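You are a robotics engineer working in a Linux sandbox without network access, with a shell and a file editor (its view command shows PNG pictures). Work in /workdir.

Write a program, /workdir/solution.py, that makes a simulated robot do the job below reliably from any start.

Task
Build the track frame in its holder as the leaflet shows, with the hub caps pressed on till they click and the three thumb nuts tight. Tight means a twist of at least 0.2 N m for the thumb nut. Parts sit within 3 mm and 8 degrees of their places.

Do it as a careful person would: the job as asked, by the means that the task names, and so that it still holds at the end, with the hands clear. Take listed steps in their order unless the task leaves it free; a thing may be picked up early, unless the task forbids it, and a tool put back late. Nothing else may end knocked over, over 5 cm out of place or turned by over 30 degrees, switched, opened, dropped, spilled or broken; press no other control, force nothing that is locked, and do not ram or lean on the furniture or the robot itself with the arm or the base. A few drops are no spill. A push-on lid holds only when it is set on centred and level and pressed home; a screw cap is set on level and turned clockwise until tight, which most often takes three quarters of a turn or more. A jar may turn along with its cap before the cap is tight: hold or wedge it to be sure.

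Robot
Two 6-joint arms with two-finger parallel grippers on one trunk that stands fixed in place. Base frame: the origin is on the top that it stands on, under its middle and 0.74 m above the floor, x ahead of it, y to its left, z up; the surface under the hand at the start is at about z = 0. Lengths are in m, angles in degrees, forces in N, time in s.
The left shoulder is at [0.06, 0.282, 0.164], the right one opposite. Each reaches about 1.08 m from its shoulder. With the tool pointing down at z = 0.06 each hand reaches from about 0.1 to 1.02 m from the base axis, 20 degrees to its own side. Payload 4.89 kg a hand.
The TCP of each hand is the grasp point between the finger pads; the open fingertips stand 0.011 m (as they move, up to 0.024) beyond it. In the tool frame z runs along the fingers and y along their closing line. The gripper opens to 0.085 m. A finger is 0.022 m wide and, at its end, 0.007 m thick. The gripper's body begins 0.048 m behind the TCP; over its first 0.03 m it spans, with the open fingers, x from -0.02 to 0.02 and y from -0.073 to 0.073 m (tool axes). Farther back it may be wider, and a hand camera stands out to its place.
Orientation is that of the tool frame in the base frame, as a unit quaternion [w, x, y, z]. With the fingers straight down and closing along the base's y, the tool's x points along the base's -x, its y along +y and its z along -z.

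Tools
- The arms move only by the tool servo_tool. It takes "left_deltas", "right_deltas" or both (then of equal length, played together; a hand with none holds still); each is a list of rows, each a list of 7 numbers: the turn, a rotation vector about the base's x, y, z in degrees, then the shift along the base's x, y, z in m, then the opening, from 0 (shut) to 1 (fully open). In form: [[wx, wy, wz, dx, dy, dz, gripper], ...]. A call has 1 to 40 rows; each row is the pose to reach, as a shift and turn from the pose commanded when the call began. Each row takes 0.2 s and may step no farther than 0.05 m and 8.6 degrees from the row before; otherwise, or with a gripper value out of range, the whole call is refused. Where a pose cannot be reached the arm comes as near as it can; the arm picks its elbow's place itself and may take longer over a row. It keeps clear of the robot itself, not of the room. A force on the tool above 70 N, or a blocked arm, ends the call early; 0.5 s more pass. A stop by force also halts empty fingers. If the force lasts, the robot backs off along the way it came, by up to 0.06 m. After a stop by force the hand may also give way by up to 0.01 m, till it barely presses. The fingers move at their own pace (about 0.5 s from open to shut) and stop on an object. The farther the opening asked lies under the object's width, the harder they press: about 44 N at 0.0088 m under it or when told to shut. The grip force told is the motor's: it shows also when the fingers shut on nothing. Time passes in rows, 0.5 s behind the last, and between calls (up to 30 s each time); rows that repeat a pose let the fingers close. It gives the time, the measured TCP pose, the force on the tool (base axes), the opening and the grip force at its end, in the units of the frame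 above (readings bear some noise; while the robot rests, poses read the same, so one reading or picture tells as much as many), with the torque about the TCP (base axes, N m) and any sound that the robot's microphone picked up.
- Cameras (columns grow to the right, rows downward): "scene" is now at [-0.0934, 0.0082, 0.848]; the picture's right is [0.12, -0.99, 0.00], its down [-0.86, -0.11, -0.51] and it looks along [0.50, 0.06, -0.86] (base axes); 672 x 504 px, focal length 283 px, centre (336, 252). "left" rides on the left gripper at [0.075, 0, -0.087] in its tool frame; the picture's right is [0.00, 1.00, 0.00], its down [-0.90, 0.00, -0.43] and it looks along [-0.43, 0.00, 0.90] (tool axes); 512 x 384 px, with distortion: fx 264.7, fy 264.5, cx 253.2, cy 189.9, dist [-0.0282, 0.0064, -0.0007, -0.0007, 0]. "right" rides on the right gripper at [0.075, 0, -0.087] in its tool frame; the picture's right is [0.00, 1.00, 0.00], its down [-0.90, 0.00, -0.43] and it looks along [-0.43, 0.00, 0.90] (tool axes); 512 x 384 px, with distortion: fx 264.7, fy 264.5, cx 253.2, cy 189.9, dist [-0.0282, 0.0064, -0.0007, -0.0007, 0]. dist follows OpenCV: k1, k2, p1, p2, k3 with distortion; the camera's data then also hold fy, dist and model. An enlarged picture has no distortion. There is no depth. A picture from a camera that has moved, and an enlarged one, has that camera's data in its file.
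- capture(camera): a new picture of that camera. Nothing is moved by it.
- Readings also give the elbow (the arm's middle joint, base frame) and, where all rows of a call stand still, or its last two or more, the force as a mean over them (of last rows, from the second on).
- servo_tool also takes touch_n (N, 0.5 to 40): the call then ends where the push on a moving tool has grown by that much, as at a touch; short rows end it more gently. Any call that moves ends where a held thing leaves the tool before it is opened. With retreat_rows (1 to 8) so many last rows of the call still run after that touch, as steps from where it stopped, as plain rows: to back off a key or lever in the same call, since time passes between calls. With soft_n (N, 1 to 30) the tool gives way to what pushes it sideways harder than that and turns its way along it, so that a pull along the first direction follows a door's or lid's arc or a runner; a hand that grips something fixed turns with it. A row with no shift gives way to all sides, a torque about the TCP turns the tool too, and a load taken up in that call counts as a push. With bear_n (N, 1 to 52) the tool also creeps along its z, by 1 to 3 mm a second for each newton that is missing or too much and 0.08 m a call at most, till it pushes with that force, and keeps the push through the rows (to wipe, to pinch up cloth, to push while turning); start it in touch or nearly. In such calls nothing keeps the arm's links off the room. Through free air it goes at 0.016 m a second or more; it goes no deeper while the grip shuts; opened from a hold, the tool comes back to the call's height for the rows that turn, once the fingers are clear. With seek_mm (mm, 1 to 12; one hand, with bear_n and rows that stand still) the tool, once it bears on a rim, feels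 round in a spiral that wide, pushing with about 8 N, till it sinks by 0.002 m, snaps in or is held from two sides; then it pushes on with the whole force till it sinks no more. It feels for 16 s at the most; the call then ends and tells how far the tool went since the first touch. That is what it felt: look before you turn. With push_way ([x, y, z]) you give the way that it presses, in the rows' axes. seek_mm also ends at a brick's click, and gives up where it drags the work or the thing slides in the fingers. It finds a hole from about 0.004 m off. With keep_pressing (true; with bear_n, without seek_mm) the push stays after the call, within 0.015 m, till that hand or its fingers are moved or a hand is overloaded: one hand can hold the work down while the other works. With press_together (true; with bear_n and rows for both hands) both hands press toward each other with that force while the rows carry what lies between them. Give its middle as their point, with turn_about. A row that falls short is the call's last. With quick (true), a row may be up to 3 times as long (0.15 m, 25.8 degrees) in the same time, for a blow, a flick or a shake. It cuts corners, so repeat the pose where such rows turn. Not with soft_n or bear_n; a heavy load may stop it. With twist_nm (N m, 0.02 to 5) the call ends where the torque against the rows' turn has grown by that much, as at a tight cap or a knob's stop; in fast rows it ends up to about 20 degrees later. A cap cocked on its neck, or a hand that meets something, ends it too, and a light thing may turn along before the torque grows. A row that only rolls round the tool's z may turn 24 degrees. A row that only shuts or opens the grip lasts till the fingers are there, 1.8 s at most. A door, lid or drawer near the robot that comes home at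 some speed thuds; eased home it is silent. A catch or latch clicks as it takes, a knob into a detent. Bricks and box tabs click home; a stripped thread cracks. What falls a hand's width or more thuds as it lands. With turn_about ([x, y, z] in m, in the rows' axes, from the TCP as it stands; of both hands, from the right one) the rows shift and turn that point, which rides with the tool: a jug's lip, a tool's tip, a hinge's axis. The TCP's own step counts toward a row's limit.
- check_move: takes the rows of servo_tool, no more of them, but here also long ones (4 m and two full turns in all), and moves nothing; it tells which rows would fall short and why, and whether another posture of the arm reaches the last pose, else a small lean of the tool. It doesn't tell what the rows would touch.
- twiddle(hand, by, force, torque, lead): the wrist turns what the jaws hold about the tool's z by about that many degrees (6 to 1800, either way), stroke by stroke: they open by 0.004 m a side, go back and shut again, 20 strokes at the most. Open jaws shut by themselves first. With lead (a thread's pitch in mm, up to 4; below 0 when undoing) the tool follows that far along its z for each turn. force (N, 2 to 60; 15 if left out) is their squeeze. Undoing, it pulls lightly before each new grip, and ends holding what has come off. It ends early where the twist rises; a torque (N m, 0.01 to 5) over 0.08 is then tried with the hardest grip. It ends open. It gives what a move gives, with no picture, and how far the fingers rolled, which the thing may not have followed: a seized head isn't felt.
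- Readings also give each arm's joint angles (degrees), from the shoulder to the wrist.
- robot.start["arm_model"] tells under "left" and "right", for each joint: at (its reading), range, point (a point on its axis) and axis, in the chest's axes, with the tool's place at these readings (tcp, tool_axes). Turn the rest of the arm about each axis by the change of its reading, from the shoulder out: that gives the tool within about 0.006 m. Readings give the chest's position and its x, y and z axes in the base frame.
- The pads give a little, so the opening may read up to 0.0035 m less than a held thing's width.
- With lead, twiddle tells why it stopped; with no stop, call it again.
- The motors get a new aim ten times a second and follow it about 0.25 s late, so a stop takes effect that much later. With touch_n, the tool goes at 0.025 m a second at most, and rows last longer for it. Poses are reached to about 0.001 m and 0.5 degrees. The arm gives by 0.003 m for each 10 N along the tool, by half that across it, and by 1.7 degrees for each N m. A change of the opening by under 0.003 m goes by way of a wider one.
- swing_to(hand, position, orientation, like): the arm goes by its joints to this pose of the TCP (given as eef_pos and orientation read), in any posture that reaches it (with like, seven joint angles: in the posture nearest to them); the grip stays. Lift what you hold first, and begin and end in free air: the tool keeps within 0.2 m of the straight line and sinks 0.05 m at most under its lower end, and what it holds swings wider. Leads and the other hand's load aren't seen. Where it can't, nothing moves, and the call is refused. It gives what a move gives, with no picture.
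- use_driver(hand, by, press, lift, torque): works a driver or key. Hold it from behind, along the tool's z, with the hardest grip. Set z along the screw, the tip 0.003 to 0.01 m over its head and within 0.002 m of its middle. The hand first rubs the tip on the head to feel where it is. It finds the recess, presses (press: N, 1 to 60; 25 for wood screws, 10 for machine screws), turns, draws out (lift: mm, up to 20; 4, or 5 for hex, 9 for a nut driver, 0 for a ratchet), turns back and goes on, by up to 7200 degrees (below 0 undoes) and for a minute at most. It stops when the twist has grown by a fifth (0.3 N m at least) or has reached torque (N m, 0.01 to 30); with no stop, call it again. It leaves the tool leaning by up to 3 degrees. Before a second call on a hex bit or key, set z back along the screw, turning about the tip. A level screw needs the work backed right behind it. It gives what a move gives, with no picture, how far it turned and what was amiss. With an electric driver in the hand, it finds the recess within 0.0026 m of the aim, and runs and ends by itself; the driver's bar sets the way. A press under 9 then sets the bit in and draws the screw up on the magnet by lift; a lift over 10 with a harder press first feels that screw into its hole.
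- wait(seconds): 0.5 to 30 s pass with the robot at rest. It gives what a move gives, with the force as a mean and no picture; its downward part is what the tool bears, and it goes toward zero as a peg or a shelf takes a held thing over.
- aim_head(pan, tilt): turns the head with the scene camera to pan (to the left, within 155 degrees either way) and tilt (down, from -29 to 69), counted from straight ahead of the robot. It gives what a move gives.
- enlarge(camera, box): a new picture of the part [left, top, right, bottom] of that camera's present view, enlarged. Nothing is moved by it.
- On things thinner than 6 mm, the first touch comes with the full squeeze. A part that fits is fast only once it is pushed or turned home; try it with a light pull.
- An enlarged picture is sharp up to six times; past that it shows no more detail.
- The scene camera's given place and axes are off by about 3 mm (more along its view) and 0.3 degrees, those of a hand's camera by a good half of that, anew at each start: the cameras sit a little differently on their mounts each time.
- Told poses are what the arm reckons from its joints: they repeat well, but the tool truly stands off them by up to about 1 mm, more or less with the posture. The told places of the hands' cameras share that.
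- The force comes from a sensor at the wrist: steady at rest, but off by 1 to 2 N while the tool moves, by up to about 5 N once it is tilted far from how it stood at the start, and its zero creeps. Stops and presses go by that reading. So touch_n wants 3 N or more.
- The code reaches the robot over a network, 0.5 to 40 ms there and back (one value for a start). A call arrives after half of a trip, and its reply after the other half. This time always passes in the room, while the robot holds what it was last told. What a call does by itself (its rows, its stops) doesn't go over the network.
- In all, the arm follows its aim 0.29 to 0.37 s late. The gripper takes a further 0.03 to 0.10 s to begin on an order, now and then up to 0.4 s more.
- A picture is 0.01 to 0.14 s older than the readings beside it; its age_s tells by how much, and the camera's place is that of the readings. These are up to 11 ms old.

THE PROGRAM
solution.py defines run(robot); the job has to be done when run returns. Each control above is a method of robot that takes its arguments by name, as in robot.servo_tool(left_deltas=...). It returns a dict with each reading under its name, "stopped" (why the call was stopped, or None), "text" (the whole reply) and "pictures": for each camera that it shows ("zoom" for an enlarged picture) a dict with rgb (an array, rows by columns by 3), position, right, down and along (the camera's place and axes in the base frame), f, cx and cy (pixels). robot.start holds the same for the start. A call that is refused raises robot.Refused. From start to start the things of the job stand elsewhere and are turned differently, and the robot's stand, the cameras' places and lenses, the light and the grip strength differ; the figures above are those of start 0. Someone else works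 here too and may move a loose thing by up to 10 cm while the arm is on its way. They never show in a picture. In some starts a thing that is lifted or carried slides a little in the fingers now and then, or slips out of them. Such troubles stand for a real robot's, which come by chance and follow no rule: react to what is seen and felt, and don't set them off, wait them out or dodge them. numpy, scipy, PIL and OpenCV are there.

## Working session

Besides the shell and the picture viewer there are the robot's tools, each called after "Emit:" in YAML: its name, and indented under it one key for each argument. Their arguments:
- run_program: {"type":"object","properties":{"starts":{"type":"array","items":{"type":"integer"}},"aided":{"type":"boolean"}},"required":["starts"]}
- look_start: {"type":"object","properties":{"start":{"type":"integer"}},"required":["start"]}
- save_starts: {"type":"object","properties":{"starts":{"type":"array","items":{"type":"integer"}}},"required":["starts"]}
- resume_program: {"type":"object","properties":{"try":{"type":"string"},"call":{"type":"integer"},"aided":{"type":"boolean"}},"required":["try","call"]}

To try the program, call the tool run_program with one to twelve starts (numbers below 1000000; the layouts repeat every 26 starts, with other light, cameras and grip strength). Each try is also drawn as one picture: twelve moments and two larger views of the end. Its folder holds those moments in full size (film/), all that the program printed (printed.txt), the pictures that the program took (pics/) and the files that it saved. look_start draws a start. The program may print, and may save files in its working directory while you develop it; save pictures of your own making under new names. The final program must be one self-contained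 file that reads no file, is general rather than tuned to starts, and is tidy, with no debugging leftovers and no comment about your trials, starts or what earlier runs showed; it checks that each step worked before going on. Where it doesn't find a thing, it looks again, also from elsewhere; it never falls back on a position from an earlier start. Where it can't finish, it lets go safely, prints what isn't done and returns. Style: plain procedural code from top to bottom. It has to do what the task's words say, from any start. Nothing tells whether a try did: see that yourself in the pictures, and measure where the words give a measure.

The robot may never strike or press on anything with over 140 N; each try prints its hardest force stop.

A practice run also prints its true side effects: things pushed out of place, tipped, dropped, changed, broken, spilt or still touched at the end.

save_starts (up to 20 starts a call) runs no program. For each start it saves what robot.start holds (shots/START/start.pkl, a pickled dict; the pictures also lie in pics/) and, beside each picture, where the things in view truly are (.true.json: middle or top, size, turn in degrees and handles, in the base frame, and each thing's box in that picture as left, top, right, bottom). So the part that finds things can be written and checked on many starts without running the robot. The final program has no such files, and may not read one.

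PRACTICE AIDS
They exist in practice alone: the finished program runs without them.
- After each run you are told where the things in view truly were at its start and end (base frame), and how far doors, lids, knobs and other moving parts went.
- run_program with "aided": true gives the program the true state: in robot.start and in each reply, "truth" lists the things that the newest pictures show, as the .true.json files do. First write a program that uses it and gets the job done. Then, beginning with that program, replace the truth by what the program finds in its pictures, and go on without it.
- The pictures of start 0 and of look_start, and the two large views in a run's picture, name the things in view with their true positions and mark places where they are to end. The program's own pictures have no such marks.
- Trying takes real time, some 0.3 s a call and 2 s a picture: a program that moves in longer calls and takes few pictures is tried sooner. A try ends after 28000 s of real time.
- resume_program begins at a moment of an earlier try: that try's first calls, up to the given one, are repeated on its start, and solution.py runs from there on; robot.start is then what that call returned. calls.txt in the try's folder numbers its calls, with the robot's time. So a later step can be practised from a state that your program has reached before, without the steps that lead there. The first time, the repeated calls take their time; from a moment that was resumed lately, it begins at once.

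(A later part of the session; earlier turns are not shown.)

```bash
cd /workdir; cat dev/p1_head.py dev/p2_edges.py
```

```text
"""Build the track frame in its holder, step by step as the leaflet shows."""
import cv2
import numpy as np
from scipy.spatial.transform import Rotation

MM = 0.001
UP = np.array([0.0, 0.0, 1.0])
SIDE = {'left': 1, 'right': -1}
OTHER = {'left': 'right', 'right': 'left'}
DOWN = np.diag([-1.0, 1.0, -1.0])

# The kit, in mm. The frame's own x points to its far side and its y to the idler; heights count from the table.
STUDS = [(10, -95), (10, 0), (10, 95)]
ROLLER_PINS = [(-20, y) for y in (-88, -44, 0, 44, 88)]
TOP_PINS = [(20, -48), (20, 48)]
IDLER_SHAFT, SPROCKET_SHAFT = (0, 152), (0, -152)
PIN_TOPS = {**dict.fromkeys(STUDS, 60), **dict.fromkeys(ROLLER_PINS + TOP_PINS, 50), IDLER_SHAFT: 51.5, SPROCKET_SHAFT: 51.5}

# The leaflet's steps in their order: the part, the pin that it goes on and the height of its foot there.
STEPS = ([('sleeve', pin, 20) for pin in STUDS] + [('roller', pin, 20) for pin in ROLLER_PINS]
         + [('top roller', pin, 20) for pin in TOP_PINS] + [('idler', IDLER_SHAFT, 20), ('sprocket', SPROCKET_SHAFT, 20)]
         + [('cap', SPROCKET_SHAFT, 45), ('cap', IDLER_SHAFT, 45), ('plate', (0, 0), 45)] + [('nut', pin, 51) for pin in STUDS])

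# A shape is told in its own axes, from its foot. Its edges are 'rings' (z, radius) round its z, 'marks'
# (x, y, z, radius), straight 'lines' and the 'sides' (z0, radius, z1, radius) of round walls; 'solid' lists
# (z0, z1, inner radius, outer radius). 'grip' is its width between the pads, 'tip' the fingertips' height on it
# and 'bulk' the height of the middle of its widest wall.
HEXAGON = [(6.1 * np.cos(k * np.pi / 3), 6.1 * np.sin(k * np.pi / 3)) for k in range(7)]
PARTS = {
    'sleeve': dict(height=25, radius=6, grip=12, tip=13, either_way=True,
                   solid=[(0.4, 24.6, 3.3, 6)], sides=[(0, 6, 25, 6)],
                   rings=[(24.6, 6), (25, 4.1), (24.2, 3.3), (0.4, 6), (0, 4.1), (0.8, 3.3)]),
    'roller': dict(height=24, radius=13, grip=26, tip=11, either_way=True,
                   solid=[(0.5, 2.5, 3.3, 13), (2.5, 21.5, 3.3, 11), (21.5, 23.5, 3.3, 13)], sides=[(4, 11, 20, 11)],
                   rings=[(23.5, 13), (24, 4.2), (23.2, 3.3), (0.5, 13), (0, 4.2), (0.8, 3.3)]),
    'top roller': dict(height=24, radius=9, grip=18, tip=11, either_way=True,
                       solid=[(0.5, 3, 3.3, 9), (3, 21, 3.3, 8), (21, 23.5, 3.3, 9)], sides=[(4, 8, 20, 8)],
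                       rings=[(23.5, 9), (24, 4.1), (23.2, 3.3), (0.5, 9), (0, 4.1), (0.8, 3.3)]),
    'idler': dict(height=24, radius=29, grip=58, tip=5, either_way=True,
                  solid=[(0, 24, 23, 26), (4, 20, 5.3, 26), (8.5, 15.5, 5.3, 29), (0, 24, 5.3, 9)],
                  sides=[(0, 26, 8.5, 26), (15.5, 26, 24, 26), (8.5, 29, 15.5, 29)],
                  rings=[(24, 26), (24, 22.5), (23.2, 5.3), (24, 9), (15.5, 29), (8.5, 29),
                         (0, 26), (0, 22.5), (0.8, 5.3), (0, 9)]),
    'sprocket': dict(height=24, radius=28.5, grip=56, tip=5, either_way=True,
                     solid=[(0.3, 23.7, 5.5, 21), (8, 16, 5.5, 25)], sides=[(17, 21, 24, 21), (0, 21, 7, 21)],
                     rings=[(23.7, 21), (0.3, 21)]),
    'cap': dict(height=15, radius=10, grip=20, tip=3, either_way=False, bulk=6,
                solid=[(0.7, 12, 3, 10), (9, 12, 0, 10), (12, 13.3, 0, 7.8), (13.3, 14.5, 0, 5)],
                sides=[(0, 10, 12, 10), (12, 10, 13.8, 7.2), (13.8, 7.2, 15, 4.2)],
                rings=[(12, 10), (0.7, 10), (0, 3.7)]),
    'nut': dict(height=14, radius=13, grip=25.8, tip=3, either_way=False, bulk=9,
                solid=[(0.2, 4.4, 3.2, 6.5), (4.4, 13.6, 3.2, 12.7)], sides=[(4, 12.8, 14, 12.8), (0, 6.5, 4, 6.5)],
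                rings=[(13.6, 12.7), (14, 4.0), (4.4, 12.7), (0.2, 6.5), (0, 3.8)]),
    'plate': dict(height=6, size=(58, 224, 6), grip=58, tip=-4, either_way=False, spacing=4,
                  marks=[(x, y, 6, 3.15) for x, y in STUDS] + [(x, y, 6, 3.5) for x, y in ROLLER_PINS + TOP_PINS],
                  lines=[((-29, -110, 6), (-29, 110, 6)), ((29, -60, 6), (29, 60, 6))]),
}
HEX_BORE = dict(PARTS['sprocket'], spacing=0.4,
                lines=[((*a, z), (*b, z)) for z in (0, 24) for a, b in zip(HEXAGON, HEXAGON[1:])])
NUT_HUB = dict(PARTS['nut'], rings=[(0.2, 6.5)], sides=[])
PINS = dict(height=0, marks=[(x, y, top - drop, r) for (x, y), top in PIN_TOPS.items() for drop, r in ((0, 2.1), (0.9, 3))])
PIN = dict(height=0, rings=[(0, 2.1), (-0.9, 3)], sides=[(-6, 3, -1, 3)])


# ---------------------------------------------------------------- small geometry

def unit(v):
    v = np.asarray(v, float)
    return v / np.linalg.norm(v, axis=-1, keepdims=True)


def turn(axis, degrees):
    return Rotation.from_rotvec(np.radians(degrees) * np.asarray(axis, float)).as_matrix()


def rotvec(R):
    return Rotation.from_matrix(R).as_rotvec(degrees=True)


def heading(degrees):
    return np.array([np.cos(np.radians(degrees)), np.sin(np.radians(degrees)), 0.0])


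def wrap(degrees, period=360.0):
    return (degrees + period / 2) % period - period / 2


def angle_between(a, b):
    return np.degrees(np.arccos(np.clip(np.dot(a, b), -1, 1)))


def axes_along(axis):
    """Some axes whose z is this axis."""
    first = unit(np.cross(axis, (1.0, 0, 0) if abs(axis[0]) < 0.8 else (0, 1.0, 0)))
    return np.column_stack([first, np.cross(axis, first), axis])


def yaw_of(axes):
    return np.degrees(np.arctan2(axes[1, 0], axes[0, 0]))


def tool_axes(yaw, tilt):
    """Fingers down, leant by tilt about their closing line; at yaw 0 the camera is on the robot's side."""
    return Rotation.from_euler('ZY', np.stack([yaw, tilt], -1), degrees=True).as_matrix() @ DOWN


def box_between(low, high):
    """A box is (middle, axes, half sizes); this one is given by two corners in mm."""
    low, high = np.array(low, float) * MM, np.array(high, float) * MM
    return (low + high) / 2, np.eye(3), np.abs(high - low) / 2


def placed(box, origin, axes):
    return origin + axes @ box[0], axes @ box[1], box[2]

# ---------------------------------------------------------------- pictures and edges
# A view is a dict: rgb, eye (the camera's place), axes (columns right, down, along), f and centre.

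WIDEST_SHIFT = 120


def project(view, points):
    local = (np.asarray(points, float) - view['eye']) @ view['axes']
    return view['centre'] + view['f'] * local[..., :2] / np.maximum(local[..., 2:], 1e-3)


def rays(view, pixels):
    flat = (np.asarray(pixels, float) - view['centre']) / view['f']
    return np.concatenate([flat, np.ones_like(flat[..., :1])], -1) @ view['axes'].T


def onto_level(view, pixels, z):
    ray = rays(view, pixels)
    return view['eye'] + ray * (z - view['eye'][2]) / ray[..., 2:]


def inside(view, pixels, margin=0):
    rows, columns = view['rgb'].shape[:2]
    return ((pixels[..., 0] >= margin) & (pixels[..., 0] <= columns - 1 - margin)
            & (pixels[..., 1] >= margin) & (pixels[..., 1] <= rows - 1 - margin))


def pick_pixels(image, pixels):
    pixels = np.asarray(pixels, np.float32)
    return cv2.remap(image, pixels[..., 0], pixels[..., 1], cv2.INTER_LINEAR, borderMode=cv2.BORDER_REPLICATE)


def gradients(view):
    if 'gradients' not in view:
        image = np.sqrt(cv2.GaussianBlur(view['rgb'].astype(np.float32), (0, 0), 1.0) + 4)
        view['gradients'] = [cv2.Sobel(image, cv2.CV_32F, 1 - k, k, scale=1 / 8) for k in (0, 1)]
    return view['gradients']


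def edge_strength(gx, gy, nx, ny):
    """How strong an edge with this normal is; edges that run another way count for little."""
    across = np.sqrt(((gx * nx + gy * ny) ** 2).mean(-1))
    along = np.sqrt(((gy * nx - gx * ny) ** 2).mean(-1))
    return np.maximum(across - 0.6 * along, 0)


def hidden_by_box(eye, points, box):
    """Whether the line from the eye to each point passes through a box (middle, axes, half sizes)."""
    middle, axes, half = box
    start = (eye - middle) @ axes
    step = (points - eye) @ axes
    step = np.where(np.abs(step) < 1e-9, 1e-9, step)
    a, b = (-half - start) / step, (half - start) / step
    enter, leave = np.minimum(a, b).max(-1), np.maximum(a, b).min(-1)
    return (enter < leave) & (enter < 1) & (leave > 0)


def circle(middle, radius, count):
    angles = np.linspace(0, 2 * np.pi, count, endpoint=False)
    out = np.column_stack([np.cos(angles), np.sin(angles), 0 * angles])
    return middle + radius * out, np.cross(UP, out)


def segment(start, end, spacing):
    run = np.subtract(end, start, dtype=float)
    shares = np.linspace(0.1, 0.9, int(np.linalg.norm(run) / spacing) + 2)[:, None]
    return start + shares * run, np.tile(unit(run), (len(shares), 1))


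def outline(view, shape, middle, axes):
    """The edges of a body that this view shows: points, their pixels and their normals there."""
    foot = middle - axes[:, 2] * shape['height'] / 2 * MM
    eye = (view['eye'] - foot) @ axes / MM
    pieces = [circle((0, 0, z), r, int(np.clip(r * 7, 32, 84))) for z, r in shape.get('rings', ())]
    pieces += [circle((x, y, z), r, 20) for x, y, z, r in shape.get('marks', ())]
    pieces += [segment(a, b, shape['spacing']) for a, b in shape.get('lines', ())]
    for z0, r0, z1, r1 in shape.get('sides', ()):
        cosine = (r0 + (r1 - r0) / (z1 - z0) * (eye[2] - z0)) / np.hypot(eye[0], eye[1])
        for sign in (-1, 1) if abs(cosine) < 0.77 else ():
            out = heading(np.degrees(np.arctan2(eye[1], eye[0]) + sign * np.arccos(cosine)))
            pieces.append(segment(r0 * out + UP * z0, r1 * out + UP * z1, 0.9))
    points, tangents = (np.vstack(column) for column in zip(*pieces))
    march = points + np.geomspace(0.8, 60, 22)[:, None, None] * unit(eye - points)
    z, r = march[..., 2], np.hypot(march[..., 0], march[..., 1])
    seen = np.ones(len(points), bool)
    for z0, z1, inner, outer in shape.get('solid', ()):
        seen &= ~((z > z0 + 0.05) & (z < z1 - 0.05) & (r > inner + 0.9 * (inner > 0)) & (r < outer - 0.25)).any(0)
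    points, tangents = foot + points @ axes.T * MM, tangents @ axes.T
    for box in view.get('blocks', ()):
        seen &= ~hidden_by_box(view['eye'], points, box)
    pixels = project(view, points)
    along = project(view, points + tangents * 1e-4) - pixels
    normals = np.stack([-along[:, 1], along[:, 0]], 1) / (np.linalg.norm(along, axis=1, keepdims=True) + 1e-9)
    seen &= inside(view, pixels, 3)
    return points[seen], pixels[seen], normals[seen]


def coarser(view, middle, grain):
    """The view with pixels of about grain (m) at this place, if its own are finer."""
    factor = int(grain * view['f'] / np.linalg.norm(middle - view['eye']) + 0.5)
    if factor <= 1:
        return view
    if factor not in view:
        rows, columns = np.array(view['rgb'].shape[:2]) // factor
        rgb = cv2.resize(view['rgb'][:rows * factor, :columns * factor], (columns, rows), interpolation=cv2.INTER_AREA)
        view[factor] = dict(rgb=rgb, eye=view['eye'], axes=view['axes'], f=view['f'] / factor,
                            centre=(view['centre'] + 0.5) / factor - 0.5, blocks=view.get('blocks', ()))
    return view[factor]


def match_map(view, pixels, normals, reach):
    """How much edge an outline finds in the picture for every shift of up to reach pixels."""
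    if 'directed' not in view:
        gx, gy = gradients(view)
        maps = [edge_strength(gx, gy, np.float32(np.cos(a)), np.float32(np.sin(a))) for a in np.arange(8) * np.pi / 8]
        view['directed'] = [cv2.copyMakeBorder(cv2.GaussianBlur(m / (m + np.float32(0.1)), (0, 0), 0.8),
                                               *[WIDEST_SHIFT] * 4, cv2.BORDER_CONSTANT) for m in maps]
    bins = np.round(np.arctan2(normals[:, 1], normals[:, 0]) / (np.pi / 8)).astype(int) % 8
    total = np.zeros((2 * reach + 1, 2 * reach + 1), np.float32)
    for (u, v), k in zip(np.round(pixels).astype(int) + WIDEST_SHIFT - reach, bins):
        total += view['directed'][k][v:v + 2 * reach + 1, u:u + 2 * reach + 1]
    return total


def best_place(views, shape, middle, axes, spans, grain=0.0004):
    """Tries the body at all shifts within spans (rows, m, either way). Returns the best middle and its score."""
    steps = [np.linspace(-1, 1, 2 * int(np.linalg.norm(span) / grain + 0.5) + 1) for span in spans]
    shifts = np.stack(np.meshgrid(*steps), -1).reshape(-1, len(spans)) @ np.array(spans)
    score, count = np.zeros(len(shifts)), 0
    for view in views:
        view = coarser(view, middle, grain)
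        points, pixels, normals = outline(view, shape, middle, axes)
        if len(points) >= 12:
            moves = np.round(project(view, points.mean(0) + shifts) - project(view, points.mean(0))).astype(int)
            reach = min(np.abs(moves).max(), WIDEST_SHIFT)
            moves = np.clip(moves, -reach, reach) + reach
            score += match_map(view, pixels, normals, reach)[moves[:, 1], moves[:, 0]]
            count += len(points)
    return (middle + shifts[score.argmax()], score.max() / count) if count else (middle, 0.0)


def best_few(tries, count):
    """The tries, each a place, its score and more, that score best."""
    return sorted(tries, key=lambda found: -found[1])[:count]


def nearest_edges(view, pixels, normals, reach):
    """For each point the offset along its normal to the likeliest edge, and that edge's strength."""
    offsets = np.arange(-np.ceil(reach) - 1, np.ceil(reach) + 2)
    across = pixels[:, None] + offsets[None, :, None] * normals[:, None]
    gx, gy = (pick_pixels(g, across) for g in gradients(view))
    strength = edge_strength(gx, gy, normals[:, 0, None, None], normals[:, 1, None, None])
    before, here, after = strength[:, :-2], strength[:, 1:-1], strength[:, 2:]
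    peak = np.where((here >= before) & (here > after), here, 0)
    best = (peak / (peak + 0.1) * np.exp(-(offsets[1:-1] / reach) ** 2)).argmax(1)
    rows = np.arange(len(pixels))
    a, b, c = before[rows, best], here[rows, best], after[rows, best]
    fine = np.clip(0.5 * (a - c) / np.minimum(a - 2 * b + c, -1e-9), -0.5, 0.5)
    return offsets[1:-1][best] + fine, peak[rows, best]


def fit_body(views, shape, middle, axes, shifts, turns=(), reaches=(1.0, 0.7, 0.5, 0.35, 0.3)):
    """Moves a body until its outline lies on the edges in the views.

    shifts (m) and turns (rotation vectors, degrees) hold, as rows, the changes that are likely.
    Returns a dict: middle, axes, the share of the outline that was found and the count of its points.
    """
    shifts, turns = np.reshape(shifts, (-1, 3)), np.radians(np.reshape(turns, (-1, 3)))
    fit = dict(middle=middle, axes=axes, share=0.0, count=0)
    amounts = np.zeros(len(shifts) + len(turns))
    for reach in reaches:
        rows, gaps, weights, found = [], [], [], []
        for view in views:
            points, pixels, normals = outline(view, shape, fit['middle'], fit['axes'])
            if len(points) < 8:
                continue
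            scale = view['f'] / np.linalg.norm(points.mean(0) - view['eye'])
            span = max(reach * MM * scale, 1.5)
            offset, strength = nearest_edges(view, pixels, normals, span)
            slope = np.stack([((project(view, points + e * 1e-5) - pixels) * normals).sum(1) for e in np.eye(3)], 1) / 1e-5
            rows.append(np.hstack([slope @ shifts.T, np.cross(points - fit['middle'], slope) @ turns.T]) / scale)
            gaps.append(offset / scale)
            weights.append(strength / (strength + 0.06) / (1 + (offset / (0.5 * span)) ** 2))
            found.append(np.clip(strength / 0.06, 0, 1) * (np.abs(offset) < max(0.3 * MM * scale, 1.0)))
        if not rows:
            return dict(fit, share=0.0, count=0)
        rows, gaps, weights = np.vstack(rows), np.concatenate(gaps), np.concatenate(weights) / (0.5 * MM) ** 2
        normal = rows.T @ (rows * weights[:, None]) + np.eye(len(amounts))
        amounts += np.linalg.solve(normal, rows.T @ (weights * gaps) - amounts)
        fit = dict(middle=middle + amounts[:len(shifts)] @ shifts, share=float(np.concatenate(found).mean()),
                   axes=Rotation.from_rotvec(amounts[len(shifts):] @ turns).as_matrix() @ axes, count=len(gaps))
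    return fit
```

```bash
cd /workdir; cat dev/p3_arm.py dev/p4_move.py
```

```text
# ---------------------------------------------------------------- the robot's shape
# A pose is (x, y, z, yaw, tilt) of the TCP. A link is (one end, the other end, radius).

UPPER_ARM, FOREARM, SHOULDER_Z, WRIST_ASIDE, WRIST_AHEAD, WRIST_TO_TCP = 0.425, 0.392, 0.164, 0.1337, 0.1, 0.242
FULL_GAP = 0.085
HEAD_POST = [box_between((-50, -50, 0), (50, 50, 60)), box_between((-40, -40, 60), (40, 40, 110)),
             box_between((-90, -28, 110), (70, 28, 150)), box_between((-40, -18, 150), (15, 18, 330)),
             box_between((-90, -18, 330), (-10, 18, 560))]


def base_of(hand):
    return np.array([0.06, 0.42 * SIDE[hand], 0.0])


def tip_beyond(gap):
    """How far the fingertips stand beyond the TCP at this opening."""
    return float(np.interp(gap, (0, 0.012, 0.03, 0.045, 0.06, 0.085), (23.8, 24.2, 23.4, 21.7, 18.9, 11.0))) * MM


def finger_boxes(gap):
    tip, half = tip_beyond(gap) / MM, gap / 2 / MM
    return [box_between((-width, sign * (half + inner), tip - high), (width, sign * (half + outer), tip - low))
            for width, inner, outer, low, high in ((11, 0, 7, 0, 38), (11, 7, 14, 7, 40), (19, 2, 31, 37, 60))
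            for sign in (-1, 1)]


def palm_boxes():
    return [box_between((-20, -73, -100), (20, 73, -35)), box_between((-55, -42, -150), (38, 42, -78)),
            box_between((38, -16, -122), (98, 16, -82))]


def surface_points(box, spacing):
    middle, axes, half = box
    grid = np.stack(np.meshgrid(*[np.linspace(-h, h, int(np.ceil(2 * h / spacing)) + 1) for h in half]), -1).reshape(-1, 3)
    return middle + grid[(np.abs(grid) > half - 1e-9).any(1)] @ axes.T


def tool_points(gap):
    """Points on the gripper in its own frame, and the room that each needs."""
    groups = [surface_points(box, spacing) for box, spacing
              in zip(finger_boxes(gap) + palm_boxes(), (0.0075, 0.0075, 0.011, 0.011, 0.02, 0.02, 0.034, 0.047, 0.032))]
    room = np.repeat(np.array((0, 0, 0, 0, 2, 2, 5, 6, 6)) * MM, [len(g) for g in groups])
    return np.vstack(groups), room


def posture(hand, poses):
    """The arm's links, its heading, its last joint's angle and whether it reaches, for each of the poses."""
    side, base = SIDE[hand], base_of(hand)
    axes = tool_axes(poses[:, 3], poses[:, 4])
    wrist = poses[:, :3] - WRIST_TO_TCP * axes[:, :, 2]
    out = wrist - base
    ahead = np.sqrt(np.maximum(out[:, 0] ** 2 + out[:, 1] ** 2 - WRIST_ASIDE ** 2, 1e-6))
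    facing = np.arctan2(out[:, 1], out[:, 0]) + side * np.arctan2(WRIST_ASIDE, ahead)
    forward = np.stack([np.cos(facing), np.sin(facing), 0 * facing], 1)
    inward = side * np.cross(forward, UP)
    spur = side * unit(np.cross(inward, axes[:, :, 2]))
    knee = wrist - WRIST_AHEAD * spur
    far, high = ((knee - base) * forward).sum(1), knee[:, 2] - SHOULDER_Z
    span = np.hypot(far, high)
    bend = np.arccos(np.clip((span ** 2 - UPPER_ARM ** 2 - FOREARM ** 2) / (2 * UPPER_ARM * FOREARM), -1, 1))
    lean = np.arctan2(far, high) - np.arctan2(FOREARM * np.sin(bend), UPPER_ARM + FOREARM * np.cos(bend))
    shoulder = base + SHOULDER_Z * UP + 0 * forward
    elbow = shoulder + UPPER_ARM * (np.sin(lean)[:, None] * forward + np.cos(lean)[:, None] * UP)
    roll = np.degrees(np.arctan2((spur * axes[:, :, 1]).sum(1), -(spur * axes[:, :, 0]).sum(1)))
    links = [(base + 0 * forward, shoulder, 0.064), (shoulder, shoulder + 0.15 * inward, 0.064),
             (shoulder + 0.138 * inward, elbow + 0.138 * inward, 0.052), (elbow, elbow + 0.15 * inward, 0.064),
             (elbow, knee - 0.127 * inward, 0.046), (knee - 0.15 * inward, knee, 0.044),
             (knee - 0.02 * spur, wrist, 0.044), (wrist - 0.02 * axes[:, :, 2], wrist + 0.09 * axes[:, :, 2], 0.044)]
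    reaches = ((ahead > 0.09) & (np.abs(facing) < np.radians(150)) & (np.abs(roll) < 168) & (lean > np.radians(-60))
               & (bend > np.radians(20)) & (bend < np.radians(157.5)) & (np.abs((inward * axes[:, :, 2]).sum(1)) < 0.9))
    return dict(links=links, axes=axes, facing=np.degrees(facing), roll=roll, reaches=reaches)


def link_balls(links, count=7):
    """Balls along the links: their middles for each pose, and their radii."""
    shares = np.linspace(0, 1, count)[:, None]
    middles = np.concatenate([a[:, None] + shares * (b - a)[:, None] for a, b, _ in links], 1)
    return middles, np.repeat([radius for _, _, radius in links], count)


def from_link(points, link):
    a, b, radius = link
    run, offset = (b - a)[:, None], points - a[:, None]
    share = np.clip((offset * run).sum(-1) / (run * run).sum(-1), 0, 1)
    return np.linalg.norm(offset - share[..., None] * run, axis=-1) - radius


def from_solid(points, solid):
    """The distance of points from a box, or from a drum (middle, axis, (radius, half height))."""
    middle, axes, half = solid
    local = (points - middle) @ axes
    if len(half) == 2:
        local = np.stack([np.sqrt(np.maximum(((points - middle) ** 2).sum(-1) - local ** 2, 0)), local], -1)
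    beyond = np.abs(local) - half
    return np.linalg.norm(np.maximum(beyond, 0), axis=-1) + np.minimum(beyond.max(-1), 0)


def drum(foot, radius, height):
    return np.asarray(foot, float) + UP * height / 2, UP, np.array([radius, height / 2])


def free_room(hand, poses, gap, solids, others, load=None):
    """For each pose the least room (m, at most 0.02) that arm, hand and load have; below 0 they would hit.

    others are the other arm's links; load holds points of the carried part in the tool's frame.
    """
    reaches = posture(hand, poses)['reaches']
    if not reaches.all():
        room = np.full(len(poses), -1.0)
        if reaches.any():
            room[reaches] = free_room(hand, poses[reaches], gap, solids, others, load)
        return room
    arm = posture(hand, poses)
    points, need = tool_points(gap)
    if load is not None:
        points, need = np.vstack([points, load]), np.concatenate([need, np.zeros(len(load))])
    tool = poses[:, None, :3] + points @ arm['axes'].transpose(0, 2, 1)
    balls, radii = link_balls(arm['links'][2:])
    points, need = np.concatenate([tool, balls], 1), np.concatenate([need, radii + 0.012])
    room = np.minimum(0.02, (balls[..., 2] - radii).min(1) - 0.012)
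    room = np.minimum(room, (tool[..., 2] - need[:tool.shape[1]]).min(1) * 10)
    near = np.concatenate([tool[:, ::3], balls[:, -21:]], 1)
    near_need = np.concatenate([need[:tool.shape[1]:3], radii[-21:]]) + 0.012
    for link in arm['links'][:3]:
        room = np.minimum(room, (from_link(near, link) - near_need).min(1))
    room = np.minimum(room, from_link(tool[:, ::3], arm['links'][4]).min(1) - 0.02)
    for link in others:
        room = np.minimum(room, (from_link(points[:, ::2], link) - need[::2]).min(1) - 0.025)
    low, high = (points - need[:, None]).min(1), (points + need[:, None]).max(1)
    for solid in solids:
        size = np.linalg.norm(solid[2]) + 0.02
        close = (room > -0.01) & (solid[0] > low - size).all(1) & (solid[0] < high + size).all(1)
        if close.any():
            room[close] = np.minimum(room[close], (from_solid(points[close], solid) - need).min(1))
    return room

# ---------------------------------------------------------------- moving
# job is a dict with all that is known: the robot and its last reply, for each hand the pose that it is
# told to hold (aim), its opening and its load, and the solids and parts on the table.

STAND = HEAD_POST + [drum(base_of(hand), 0.076, 0.025) for hand in SIDE]
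PARKED = {hand: np.array([0.45, 0.39 * side, 0.45, 0, 0]) for hand, side in SIDE.items()}
GIVE = 0.0004  # m that the arm yields for each N


def call(job, tool, **arguments):
    """Calls one of the robot's tools and notes what the microphone picked up."""
    reply = getattr(job['robot'], tool)(**arguments)
    job['sounds'] += str(reply.get('heard') or '')
    return reply


def reading(job, hand, name):
    return np.array(job['reply'][f'{hand}_{name}'])


def measured(job, hand):
    w, x, y, z = reading(job, hand, 'orientation')
    return reading(job, hand, 'eef_pos'), Rotation.from_quat([x, y, z, w]).as_matrix()


def aimed(job, hand):
    position, axes = job['aim'][hand]
    return np.array([*position, *Rotation.from_matrix(axes @ DOWN).as_euler('ZYX', degrees=True)[:2]])


def lose_aim(job, hand, give=0.0):
    """After a stop the pose that the arm holds is known from readings alone."""
    position, axes = measured(job, hand)
    job['aim'][hand], job['readings'][hand] = (position - give, axes), 1


def mend_aim(job, hand):
    """Each move in free air lands with its own small error, so the readings are averaged."""
    job['readings'][hand] += 1
    share = 1 / job['readings'][hand]
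    (position, axes), (read, read_axes) = job['aim'][hand], measured(job, hand)
    job['aim'][hand] = position + share * (read - position), turn(rotvec(read_axes @ axes.T), share) @ axes


def drive(job, hand, poses, **options):
    """Plays the poses as rows. Returns why the arm stopped early, or None."""
    for first in range(0, len(poses), 40):
        some = np.array(poses[first:first + 40])
        position, axes = job['aim'][hand]
        goals = tool_axes(some[:, 3], some[:, 4])
        turns = rotvec(goals @ axes.T)
        for before, here in zip(turns, turns[1:]):
            if np.linalg.norm(here - before) > 180:
                here *= 1 - 360 / np.linalg.norm(here)
        rows = np.column_stack([turns, some[:, :3] - position, np.full(len(some), min(job['gap'][hand] / FULL_GAP, 1.0))])
        job['reply'] = call(job, 'servo_tool', **{hand + '_deltas': rows.tolist()}, **options)
        job['aim'][hand] = some[-1, :3], goals[-1]
        give = GIVE * reading(job, hand, 'force')
        if job['reply']['stopped']:
            lose_aim(job, hand)
            return job['reply']['stopped']
        if 'bear_n' in options:
            lose_aim(job, hand, give * UP)
        elif np.linalg.norm(measured(job, hand)[0] - some[-1, :3]) > 0.002 + np.linalg.norm(give):
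            lose_aim(job, hand)
            return 'fell short'
    return None


def line(start, goal, step=0.045, swing=8.0):
    """Evenly spaced poses after start, up to goal."""
    change = goal - start
    change[3] = wrap(change[3])
    count = np.ceil(max(np.linalg.norm(change[:3]) / step, np.linalg.norm(change[3:]) / swing, 1))
    return start + np.arange(1, count + 1)[:, None] / count * change


def sweep(hand, start, goal, step=0.045, swing=8.0):
    """Like line, but round the arm's base, and turning the way that the last joint allows."""
    ends, base = np.array([start, goal]), base_of(hand)
    facing = posture(hand, ends)['facing']
    ends[:, 3] = facing + wrap(ends[:, 3] - facing)
    out = ends[:, :3] - base
    ends[:, 0], ends[:, 1] = np.hypot(out[:, 0], out[:, 1]), np.arctan2(out[:, 1], out[:, 0])
    change = ends[1] - ends[0]
    length = np.linalg.norm(change[:3] * (1, ends[:, 0].max(), 1))
    count = np.ceil(max(length / step, np.linalg.norm(change[3:]) / swing, 1))
    poses = ends[0] + np.arange(1, count + 1)[:, None] / count * change
    poses[:, :2] = base[:2] + poses[:, :1] * np.column_stack([np.cos(poses[:, 1]), np.sin(poses[:, 1])])
    return poses


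def moved(pose, shift):
    return np.concatenate([pose[..., :3] + shift, pose[..., 3:]], -1)


def backed(pose, distance):
    """The pose drawn back along the fingers."""
    return moved(pose, -distance * tool_axes(pose[..., 3], pose[..., 4])[..., 2])


def raised(pose, level):
    return backed(pose, max(level - pose[2], 0) / np.cos(np.radians(pose[4])))


def part_solid(part):
    shape = PARTS[part['kind']]
    if part['kind'] == 'plate':
        return part['middle'], part['axes'], np.array(shape['size']) / 2 * MM
    return part['middle'], part['axes'][:, 2], np.array([shape['radius'], shape['height'] / 2]) * MM


def arm_links(hand, pose):
    """The links of an arm at this pose, with one more for its gripper."""
    return posture(hand, pose[None])['links'] + [(backed(pose[None], 0.11)[:, :3], backed(pose[None], 0.04)[:, :3], 0.085)]


def frame_point(job, pin, height):
    return job['frame'][0] + job['frame'][1] @ np.array([*pin, height]) * MM


def fixed_solids(job):
    solids = job['room'] + job['leaflet'] + job['board'] + job['rests']
    if job['frame'] is not None:
        solids += [placed(box, *job['frame']) for box in HOLDER]
        solids += [drum(frame_point(job, pin, 0), 0.003, top * MM) for pin, top in PIN_TOPS.items()]
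    return solids


def room_at(job, hand, poses, gap=None, without=None, other=None):
    """The room at these poses for the hand with its load, or else for the bare hand with this opening.

    The other arm is taken to be parked unless its pose is given.
    """
    load = job['load'][hand]
    points = load['points'] if load and gap is None else None
    if gap is None:
        gap = load['gap'] if load else max(job['gap'][hand], reading(job, hand, 'finger_gap'))
    solids = fixed_solids(job) + [part_solid(part) for part in job['parts'] if part is not without and part is not load]
    others = arm_links(OTHER[hand], PARKED[OTHER[hand]] if other is None else other)
    return free_room(hand, poses, gap, solids, others, points)


def route(job, hand, goal):
    """Legs of poses that lead to the goal clear of everything, as low as may be; None if there are none."""
    start, other, load = aimed(job, hand), aimed(job, OTHER[hand]), job['load'][hand]
    needs = np.minimum(room_at(job, hand, np.array([start, goal]), other=other) - 0.001, 0.007)
    if needs[1] < -0.001:
        return None
    if np.linalg.norm(start[:2] - goal[:2]) < 0.03 and np.abs(wrap(start[3:] - goal[3:])).max() < 12:
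        if room_at(job, hand, line(start, goal, 0.008), other=other).min() >= max(needs.min(), 0):
            return [line(start, goal)]
    hang = max(0.024, load['points'][:, 2].max() if load and load['kind'] != 'plate' else 0)
    levels = hang + np.array((0.038, 0.052, 0.069, 0.09, 0.12, 0.16, 0.22, 0.29))
    chance = np.random.default_rng(0)
    for trial in range(250):
        level = levels[trial] if trial < len(levels) else chance.uniform(levels[0], 0.13 + trial * 0.001)
        stops = [raised(start, level), raised(goal, level)]
        if trial >= len(levels):
            if trial % 3 == 0:
                stops[0] = moved(start, UP * max(level - start[2], 0))
            direct = sweep(hand, *stops)
            via = direct[chance.integers(len(direct))] + chance.normal(size=5) * (0.07, 0.07, 0.03, 25, 8)
            via[2], via[4] = max(via[2], level), via[4] * chance.uniform()
            stops.insert(1, via)
        fine = np.vstack([sweep(hand, a, b, 0.012, 4.0) for a, b in zip(stops, stops[1:])])
        if any(room_at(job, hand, some, other=other).min() < 0.007 for some in (fine[::4], fine)):
            continue
        if (np.abs(np.diff(posture(hand, fine)['roll'])) > 30).any():
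            continue
        if all(room_at(job, hand, line(a, b, 0.01), other=other).min() >= need
               for (a, b), need in zip(((start, stops[0]), (stops[-1], goal)), needs)):
            legs = [(start, stops[0])] + list(zip(stops, stops[1:])) + [(stops[-1], goal)]
            return [line(a, b) if k in (0, len(legs) - 1) else sweep(hand, a, b)
                    for k, (a, b) in enumerate(legs) if np.abs(a - b).max() > 1e-4]
    return None


def travel(job, hand, goal):
    """Takes the hand through free air to the goal. Returns None, or why it is not there."""
    for _ in range(2):
        legs, stopped = route(job, hand, np.array(goal, float)), None
        if legs is None:
            return 'no way'
        for leg in legs:
            stopped = drive(job, hand, np.vstack([leg, leg[-1]]) if leg is legs[-1] else leg)
            if stopped:
                break
            mend_aim(job, hand)
        if stopped != 'fell short':
            break
    return stopped


def park(job, hand):
    if np.linalg.norm(aimed(job, hand)[:3] - PARKED[hand][:3]) > 0.01:
        travel(job, hand, PARKED[hand])


def go(job, hand, goal):
    """Like travel, with the other arm out of the way."""
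    park(job, OTHER[hand])
    job['active'] = hand
    return travel(job, hand, goal)


def shift(job, hand, by, step=0.045, **options):
    start = aimed(job, hand)
    return drive(job, hand, line(start, moved(start, by), step), **options)


def back_off(job, hand, distance):
    """Draws the hand back along its fingers, and lets it come to rest."""
    poses = line(aimed(job, hand), backed(aimed(job, hand), distance), 0.02)
    drive(job, hand, np.vstack([poses, poses[-1]]))
    mend_aim(job, hand)


def set_gap(job, hand, gap):
    """Opens or shuts the fingers where the hand stands, and returns the gap that they reach."""
    job['gap'][hand] = gap
    drive(job, hand, [aimed(job, hand)] * 2)
    return float(reading(job, hand, 'finger_gap'))
```

```bash
cd /workdir; cat dev/p5_map.py dev/p6_parts.py
```

```text
# ---------------------------------------------------------------- the table from above
# A map is a picture of one level, 1 mm to the pixel, whose rows run along x and whose columns run along y.

LEVEL = np.eye(3)[:2]
COLOURED = dict(red=['sprocket'], yellow=['top roller', 'nut'], dark=['roller', 'cap', 'sleeve', 'idler'])
BOARD = [box_between((-50, -75, 0), (50, 75, 8))] + [box_between((22, y - 4, 8), (32, y + 4, 19)) for y in (-45, 0, 45)]
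HOLDER = [box_between((-61, -198, 0), (61, 198, 12)), box_between((-29, -186, 12), (29, 186, 20))] + [
    box_between((-44, y - 15, 12), (44, y + 15, 20)) for y in (-66, 66)]
RESTS = [box_between((-36, y - 6, -15), (36, y + 6, -3)) for y in (-63, 63)]
MAP_CORNER, MAP_SIZE, MAP_Z = np.array([-0.15, -0.85]), (1100, 1700), 0.012
MAP_X, MAP_Y = np.meshgrid(*[corner + np.arange(size, dtype=np.float32) * np.float32(MM)
                             for corner, size in zip(MAP_CORNER.tolist(), MAP_SIZE)], indexing='ij')


def alike(kind):
    """The kinds that have this kind's colour."""
    return next((kinds for kinds in COLOURED.values() if kind in kinds), [kind])


def disc(width):
    return cv2.getStructuringElement(cv2.MORPH_ELLIPSE, (width, width))


def opened(mask, width):
    return cv2.morphologyEx(mask.astype(np.uint8), cv2.MORPH_OPEN, disc(width)) > 0


def closed(mask, width):
    return cv2.morphologyEx(mask.astype(np.uint8), cv2.MORPH_CLOSE, disc(width)) > 0


def largest_patch(mask):
    count, labels, stats, _ = cv2.connectedComponentsWithStats(mask.astype(np.uint8))
    return labels == 1 + stats[1:, cv2.CC_STAT_AREA].argmax() if count > 1 else mask


def under(box, margin=0.0):
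    """The map's pixels that lie under a level box."""
    middle, axes, half = box
    x, y = MAP_X - np.float32(middle[0]), MAP_Y - np.float32(middle[1])
    return np.all([np.abs(x * np.float32(axes[0, k]) + y * np.float32(axes[1, k])) < half[k] + margin for k in (0, 1)], 0)


def paint_out(mask, view, points):
    """Clears the part of a picture's mask that the convex body with these points covers."""
    points = points[(points - view['eye']) @ view['axes'][:, 2] > 0.01]
    if len(points) > 2:
        pixels = np.clip(project(view, points), -20000, 20000)
        cv2.fillConvexPoly(mask, cv2.convexHull(np.round(pixels).astype(np.int32)), 0)


def robot_bodies(job, margin):
    """Convex clouds of points that cover the robot as it stands."""
    ball = unit(surface_points(box_between((-1, -1, -1), (1, 1, 1)), 0.5 * MM))
    bodies = [surface_points(box, 0.02) for box in HEAD_POST]
    for hand in SIDE:
        for a, b, radius in posture(hand, aimed(job, hand)[None])['links'][1:]:
            bodies.append(np.vstack([a + share * (b - a) + (radius + 0.008) * ball for share in np.linspace(0, 1, 6)]))
        rim = circle(base_of(hand), 1, 24)[0] - base_of(hand)
        bodies.append(base_of(hand) + np.vstack([rim * 0.076, rim * 0.076 + UP * 0.02, rim * 0.062 + UP * 0.22]))
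        for middle, axes, half in finger_boxes(float(reading(job, hand, 'finger_gap'))) + palm_boxes()[:2]:
            bodies.append(surface_points(placed((middle, axes, half + margin), *measured(job, hand)), 0.01))
    return bodies


def table_map(views, bodies):
    """Lays views from one place onto the map. That is a view too; 'clear' tells what the bodies do not hide."""
    eye = views[0]['eye']
    chart = dict(rgb=np.zeros((*MAP_SIZE, 3), np.uint8), clear=np.zeros(MAP_SIZE, bool), eye=eye, f=(eye[2] - MAP_Z) / MM,
                 axes=np.array([[0, 1, 0], [1, 0, 0], [0, 0, -1.0]]), centre=(eye[:2] - MAP_CORNER)[::-1] / MM)
    for view in views:
        lens = np.array([[view['f'], 0, view['centre'][0]], [0, view['f'], view['centre'][1]], [0, 0, 1]])
        warp = lens @ view['axes'].T @ np.column_stack([(0, MM, 0), (MM, 0, 0), (*MAP_CORNER, MAP_Z) - view['eye']])
        mask = np.full(view['rgb'].shape[:2], 255, np.uint8)
        for body in bodies:
            paint_out(mask, view, body)
        way = dict(M=warp, dsize=MAP_SIZE[::-1], flags=cv2.INTER_LINEAR | cv2.WARP_INVERSE_MAP)
        ahead = warp[2, 0] * np.arange(MAP_SIZE[1]) + warp[2, 1] * np.arange(MAP_SIZE[0])[:, None] + warp[2, 2] > 0.02
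        shown = (cv2.warpPerspective(np.full_like(mask, 255), **way) == 255) & ahead
        chart['rgb'][shown] = cv2.warpPerspective(view['rgb'], **way)[shown]
        chart['clear'] |= (cv2.warpPerspective(mask, **way) == 255) & ahead
    chart['clear'] &= np.hypot(MAP_X - eye[0], MAP_Y - eye[1]) < 1.3 * eye[2]
    return dict(chart, **colour_classes(chart['rgb'], chart['clear']))


def colour_classes(image, clear):
    """Masks of the map by colour. Tints are taken against the blue table's, which cancels the light's own."""
    logs = np.log(cv2.GaussianBlur(image, (0, 0), 0.8).astype(np.float32) + 12)
    light, red, green = logs.mean(2), logs[..., 0] - logs[..., 2], logs[..., 1] - logs[..., 2]
    bluish = clear & (red < -0.15) & (green - red < 0.4)
    if not bluish.any():
        bluish = clear | True
    light, red, green = (tint - np.median(tint[bluish][::7]) for tint in (light, red, green))
    blue = clear & (np.abs(red) < 0.2) & (np.abs(green - red / 2) < 0.07) & (light > -0.9)
    weight = cv2.blur(blue.astype(np.float32), (101, 101))
    local = light - cv2.blur(light * blue, (101, 101)) / np.maximum(weight, 0.05)
    masks = dict(table=blue & (local > -0.6), dark=local < -0.6, red=(red > 1.0) & (green < 0.45 * red),
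                 yellow=(red > np.where(local < -0.9, 1.1, 1.45)) & (green > 0.55 * red),
                 wood=opened((red > 0.7) & (red < 1.55) & (green > 0.5 * red) & (local > -0.9), 5),
                 white=(red > 0.25) & (red < 0.85) & (local > 0.1))
    return {name: mask & clear for name, mask in masks.items()}


def best_rectangle(score, size, border):
    """The pixel and yaw of the rectangle (mm) whose inside stands out most against its border, and by how much."""
    small = cv2.resize(score.astype(np.float32), None, fx=1 / 4, fy=1 / 4, interpolation=cv2.INTER_AREA)
    span = int(np.hypot(*size) / 8 + border / 2)
    x, y = np.mgrid[-span:span + 1, -span:span + 1] * 4.0
    best = (-np.inf, None, None)
    for yaw in np.arange(-90, 90, 2.0):
        c, s, _ = heading(yaw)
        beyond = np.maximum(np.abs(c * x + s * y) - size[0] / 2, np.abs(c * y - s * x) - size[1] / 2)
        within = np.clip(0.5 - beyond / 4, 0, 1)
        around = (beyond < border) * (1 - within)
        found = cv2.filter2D(small, -1, within / within.sum() - around / around.sum(), borderType=cv2.BORDER_CONSTANT)
        if found.max() > best[0]:
            best = found.max(), np.array(np.unravel_index(found.argmax(), found.shape)), yaw
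    return best[1][::-1] * 4 + 1.5, best[2], best[0]


def find_frame(chart):
    """The frame is the dark strip on the white holder; its pins tell which way round it lies."""
    pixel, yaw, _ = best_rectangle(-1.0 * chart['white'], (58, 330), 14)
    tries = []
    for axes in (turn(UP, yaw + more) for more in (-1, 0, 1, 179, 180, 181)):
        spans = axes.T[:2] * ((0.012,), (0.021,))
        tries.append((*best_place([chart], PINS, onto_level(chart, pixel, 0.02) * (1, 1, 0), axes, spans, 0.001), axes))
    middle, score, axes = max(tries, key=lambda found: found[1])
    fit = fit_body([chart], PINS, middle, axes, LEVEL * 0.002, [UP], (2.0, 1.5, 1.0))
    return (fit['middle'], fit['axes']) if score > 0.46 else None


def find_leaflet(job, chart):
    """The leaflet's sloping face and the stand behind it, from the line on which its foot meets the table."""
    beyond = (MAP_X > job['frame'][0][0] + 0.075) & (MAP_X < job['table'][1][0] - 0.03) & under(table_box(job), -0.01)
    sheet = largest_patch(opened(closed(chart['white'] & beyond, 9), 15))
    columns = np.flatnonzero(sheet.any(0))
    if len(columns) < 200:
        return []
    middle = columns[len(columns) // 6:-len(columns) // 6]
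    foot = sheet[:, middle].argmax(0)
    half = len(middle) // 2
    slope = np.median((foot[-half:] - foot[:half]) / (middle[-half:] - middle[:half]))
    start = np.median(foot - slope * middle)
    along = columns[sheet[np.round(start + slope * columns + 6).astype(int), columns]]
    column = (along.min() + along.max()) / 2
    origin = onto_level(chart, (column, start + slope * column), 0) - (0.002, 0, 0)
    axes = turn(UP, -np.degrees(np.arctan(slope)))
    return [placed(box_between((-2, -213, -5), (9, 213, 308)), origin, axes @ turn((0, 1, 0), 29.4)),
            placed(box_between((60, -213, 0), (195, 213, 100)), origin, axes),
            placed(box_between((120, -213, 0), (195, 213, 210)), origin, axes)]


def table_box(job):
    low, high = job['table']
    return box_between((*low / MM, -20), (*high / MM, 0))


def find_fixtures(job, chart):
    """Finds the table's edges, the wall and the bench beside it, the leaflet and the parts board."""
    x, y, _ = job['frame'][0]
    limits = []
    for k, band, least in ((0, np.abs(MAP_Y - y) < 0.42, 0.3), (1, np.abs(MAP_X - x - 0.1) < 0.14, 0.7)):
        share = (chart['table'] & band).sum(1 - k) / np.maximum((chart['clear'] & band).sum(1 - k), 40)
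        limits.append(MAP_CORNER[k] + np.flatnonzero(np.convolve(share > least, np.ones(9), 'same') > 6)[[0, -1]] * MM)
    job['table'] = low, high = np.array(limits).T
    wall, side = high[0] / MM + 5, low[1] / MM
    job['room'] = STAND + [
        box_between((wall, -1500, 0), (wall + 300, 1500, 1500)),
        box_between((0, side - 600, 0), (wall, side - 30, 15)),
        box_between((200, side - 600, 0), (wall, side - 130, 110)),
        box_between((wall - 240, side - 600, 0), (wall, side - 110, 330))]
    job['leaflet'] = find_leaflet(job, chart) or job['leaflet']
    pixel, yaw, contrast = best_rectangle(chart['wood'] & under(table_box(job), -0.01), (100, 150), 10)
    if contrast > 0.4:
        job['board'] = [placed(box, onto_level(chart, pixel, 0.008) * (1, 1, 0), turn(UP, yaw)) for box in BOARD]

# ---------------------------------------------------------------- finding the parts
# A part is a dict: kind, middle, axes and the score of its best sighting. It is 'sure' once it was seen whole and
# well, 'examined' once it was measured from close by and 'fitted' once it is on the frame.

WITHIN_REACH = (MAP_X > 0.04) | (np.abs(np.abs(MAP_Y) - 0.2) < 0.1)


def part_points(part, margin=0.0):
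    """Points whose hull covers a part."""
    middle, axes, half = part_solid(part)
    if part['kind'] == 'plate':
        return surface_points((middle, axes, half + margin), 0.009)
    rim = circle(0, half[0] + margin, 20)[0]
    return middle + np.vstack([rim + UP * sign * (half[1] + margin) for sign in (-1, 1)]) @ part['axes'].T


def box_points(boxes, margin):
    return [surface_points((middle, axes, half + margin), 0.03) for middle, axes, half in boxes]


def uncovered(chart, clouds):
    """The map's pixels that none of these convex clouds of points covers."""
    mask = np.ones(MAP_SIZE, np.uint8)
    for points in clouds:
        paint_out(mask, chart, points)
    return mask > 0


def cover(chart, mask, part):
    """The share of a part's picture that lies in the mask, and how well the two fit each other."""
    hull = cv2.convexHull(np.round(project(chart, part_points(part))).astype(np.int32))[:, 0]
    low, high = hull.min(0) - 6, hull.max(0) + 7
    if low.min() < 0 or (high > MAP_SIZE[::-1]).any():
        return 0.0, 0.0
    near = mask[low[1]:high[1], low[0]:high[0]]
    within = cv2.fillConvexPoly(np.zeros(near.shape, np.uint8), hull - low, 1)
    both, around = (near & (within > 0)).sum(), cv2.dilate(within, disc(11)) > 0
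    return both / within.sum(), both / (near & around | (within > 0)).sum()


def ground_under(job, place):
    """The height of what a round part would stand on there."""
    boxes = job['board'][:1] + [placed(box, *job['frame']) for box in HOLDER]
    boxes += [part_solid(part) for part in job['parts'] if part['kind'] == 'plate']
    tops = [middle[2] + half[2] for middle, axes, half in boxes if (np.abs((place - middle) @ axes)[:2] < half[:2]).all()]
    return max(tops, default=0.0)


def resting_poses(kind):
    """The ways that a round part can rest on a level top: its axis and the height of its middle."""
    shape = PARTS[kind]
    poses = [(axis, shape['height'] / 2 * MM) for axis in ([UP] if shape['either_way'] else [UP, -UP])]
    return poses + [(heading(yaw), shape['radius'] * MM) for yaw in range(0, 180 if shape['either_way'] else 360, 15)]


def name_patch(job, chart, odd, pixel, kinds):
    """The part that best explains the odd patch at this pixel. Of a shiny sleeve little looks odd."""
    tries = []
    for kind in kinds:
        for axis, height in resting_poses(kind):
            level, axes = ground_under(job, onto_level(chart, pixel, MAP_Z)) + height, axes_along(axis)
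            spans = LEVEL * (0.016 if kind in ('sleeve', 'idler', 'sprocket') else 0.011)
            middle, edges = best_place([chart], PARTS[kind], onto_level(chart, pixel, level), axes, spans, 0.001)
            part = dict(kind=kind, middle=middle, axes=axes, edges=edges)
            fit = cover(chart, odd, part)[1]
            tries.append((edges + 0.5 * (min(3 * fit, 0.6) if kind == 'sleeve' else fit) + 0.06 * (axis[2] > 0), part))
    return max(tries, key=lambda found: found[0], default=(0.0, None))


def find_round_parts(job, chart, changed=None):
    """The round parts that lie about on a map, and the mask of where any part would have shown.

    On the holder only what is yellow, red or has changed since the last survey stands out.
    """
    searched = chart['clear'] & WITHIN_REACH & under(table_box(job), -0.01)
    searched &= uncovered(chart, box_points(job['leaflet'][:1], 0.004))
    plain = uncovered(chart, box_points([placed(HOLDER[0], *job['frame'])] + job['rests'], 0.004))
    built = uncovered(chart, box_points([placed(box_between((-35, -184, 12), (35, 184, 66)), *job['frame'])], 0))
    built &= uncovered(chart, [part_points(part, 0.005) for part in job['parts'] if part['kind'] == 'plate'])
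    odd = built & (chart['yellow'] | chart['red'] | plain & ~chart['table'] & ~chart['wood'])
    if changed is not None:
        odd |= changed & ~(plain & built)
    odd = opened(closed(opened(odd & searched, 3), 7), 5)
    searched &= plain & built
    left, parts = odd.astype(np.uint8), []
    for _ in range(40):
        _, radius, _, pixel = cv2.minMaxLoc(cv2.distanceTransform(left, cv2.DIST_L2, 5))
        if radius < 2.8:
            break
        near = np.hypot(*np.mgrid[-30:31, -30:31]) <= radius + 1
        colour = next((name for name in COLOURED
                       if cv2.getRectSubPix(chart[name].view(np.uint8), (61, 61), pixel)[near].mean() > 0.25), 'dark')
        kinds = [kind for kind in COLOURED[colour] if 0.3 < radius / PARTS[kind]['radius'] < 1.9]
        score, part = name_patch(job, chart, odd, pixel, kinds)
        cv2.circle(left, pixel, int(radius) + 4, 0, -1)
        if score > 0.8 and part['edges'] > 0.5 and not any(overlapping(part, other) for other in parts):
            paint_out(left, chart, part_points(part, 0.004))
            parts.append(dict(part, score=score, examined=False, sure=score > 0.97 and cover(chart, searched, part)[0] > 0.9))
    return parts, searched


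def overlapping(part, other):
    radii = PARTS[part['kind']]['radius'] + PARTS[other['kind']]['radius']
    return np.linalg.norm(part['middle'] - other['middle']) < (radii / 2 + 9) * MM


def apart(part, other):
    return np.linalg.norm(part['middle'] - other['middle']) > 0.009


def find_plate(job, chart):
    """The plate is the long yellow patch; its holes tell which way round it lies."""
    yellow = chart['yellow'] & under(table_box(job)) & uncovered(chart, box_points(job['leaflet'][:1], 0.004))
    pixel, yaw, contrast = best_rectangle(yellow, (56, 220), 8)
    if contrast < 0.5:
        return None
    tries = []
    for axes in (turn(UP, yaw + more + half) for more in (-1.5, 0, 1.5) for half in (0, 180)):
        tries.append((*best_place([chart], PARTS['plate'], onto_level(chart, pixel, 0.015), axes, LEVEL * 0.009, 0.001), axes))
    middle, edges, axes = max(tries, key=lambda found: found[1])
    fit = fit_body([chart], PARTS['plate'], middle, axes, LEVEL * 0.002, [UP], (2.0, 1.5, 1.0))
    return dict(kind='plate', middle=fit['middle'], axes=fit['axes'], score=edges, sure=True, examined=False)


def loose_parts(job):
    return [part for part in job['parts'] if 'fitted' not in part and all(part is not load for load in job['load'].values())]


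def forget(job, part):
    job['parts'] = [other for other in job['parts'] if other is not part]


def dismiss(job, part):
    """Forgets a part that is not where it seemed to be. If that was sure, someone has moved it."""
    forget(job, part)
    job['barren'].append(part['middle'])
    job['lost'] |= bool(part['sure'])


def loose_round_parts(job):
    return [part for part in loose_parts(job) if part['kind'] != 'plate']


def update_parts(job, chart, changed=None, keep=None):
    """Brings the list of parts up to what a map shows. A part that it misses is first doubted, then forgotten."""
    found, searched = find_round_parts(job, chart, changed)
    known = loose_round_parts(job)
    for part in (part for part in known if part is not keep):
        new = max((new for new in found if overlapping(part, new)), key=lambda new: new['score'], default=None)
        if new and (new['sure'], new['score']) > (part['sure'], part['score']):
            part.update(new)
        elif not new and cover(chart, searched, part)[0] > 0.95:
            if not part['sure']:
                forget(job, part)
            part.update(sure=False, examined=False, score=0.8)
    for new in found:
        barren = not new['sure'] and any(np.linalg.norm(new['middle'] - place) < 0.014 for place in job['barren'])
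        if not barren and not any(overlapping(part, new) for part in known):
            job['parts'].append(new)
    kept = []
    for part in sorted(loose_round_parts(job), key=lambda part: (part is not keep, not part['sure'], -part['score'])):
        if any(overlapping(part, other) and not (part['examined'] and apart(part, other)) for other in kept):
            forget(job, part)
        else:
            kept.append(part)
    job['unseen'] &= ~cv2.erode(searched.view(np.uint8), disc(31)).view(bool)


def surplus(job, kind):
    """How many more parts of this kind are known for sure than the leaflet asks for."""
    return sum(part['kind'] == kind and part['sure'] for part in job['parts']) - sum(step[0] == kind for step in STEPS)


def lacking(job, kind):
    return surplus(job, kind) < 0


def used_up(job, kind):
    return sum(part['kind'] == kind and 'fitted' in part for part in job['parts']) == sum(step[0] == kind for step in STEPS)


def on_holder(job, part):
    return (np.abs((part['middle'] - job['frame'][0]) @ job['frame'][1])[:2] < HOLDER[0][2][:2]).all()
```

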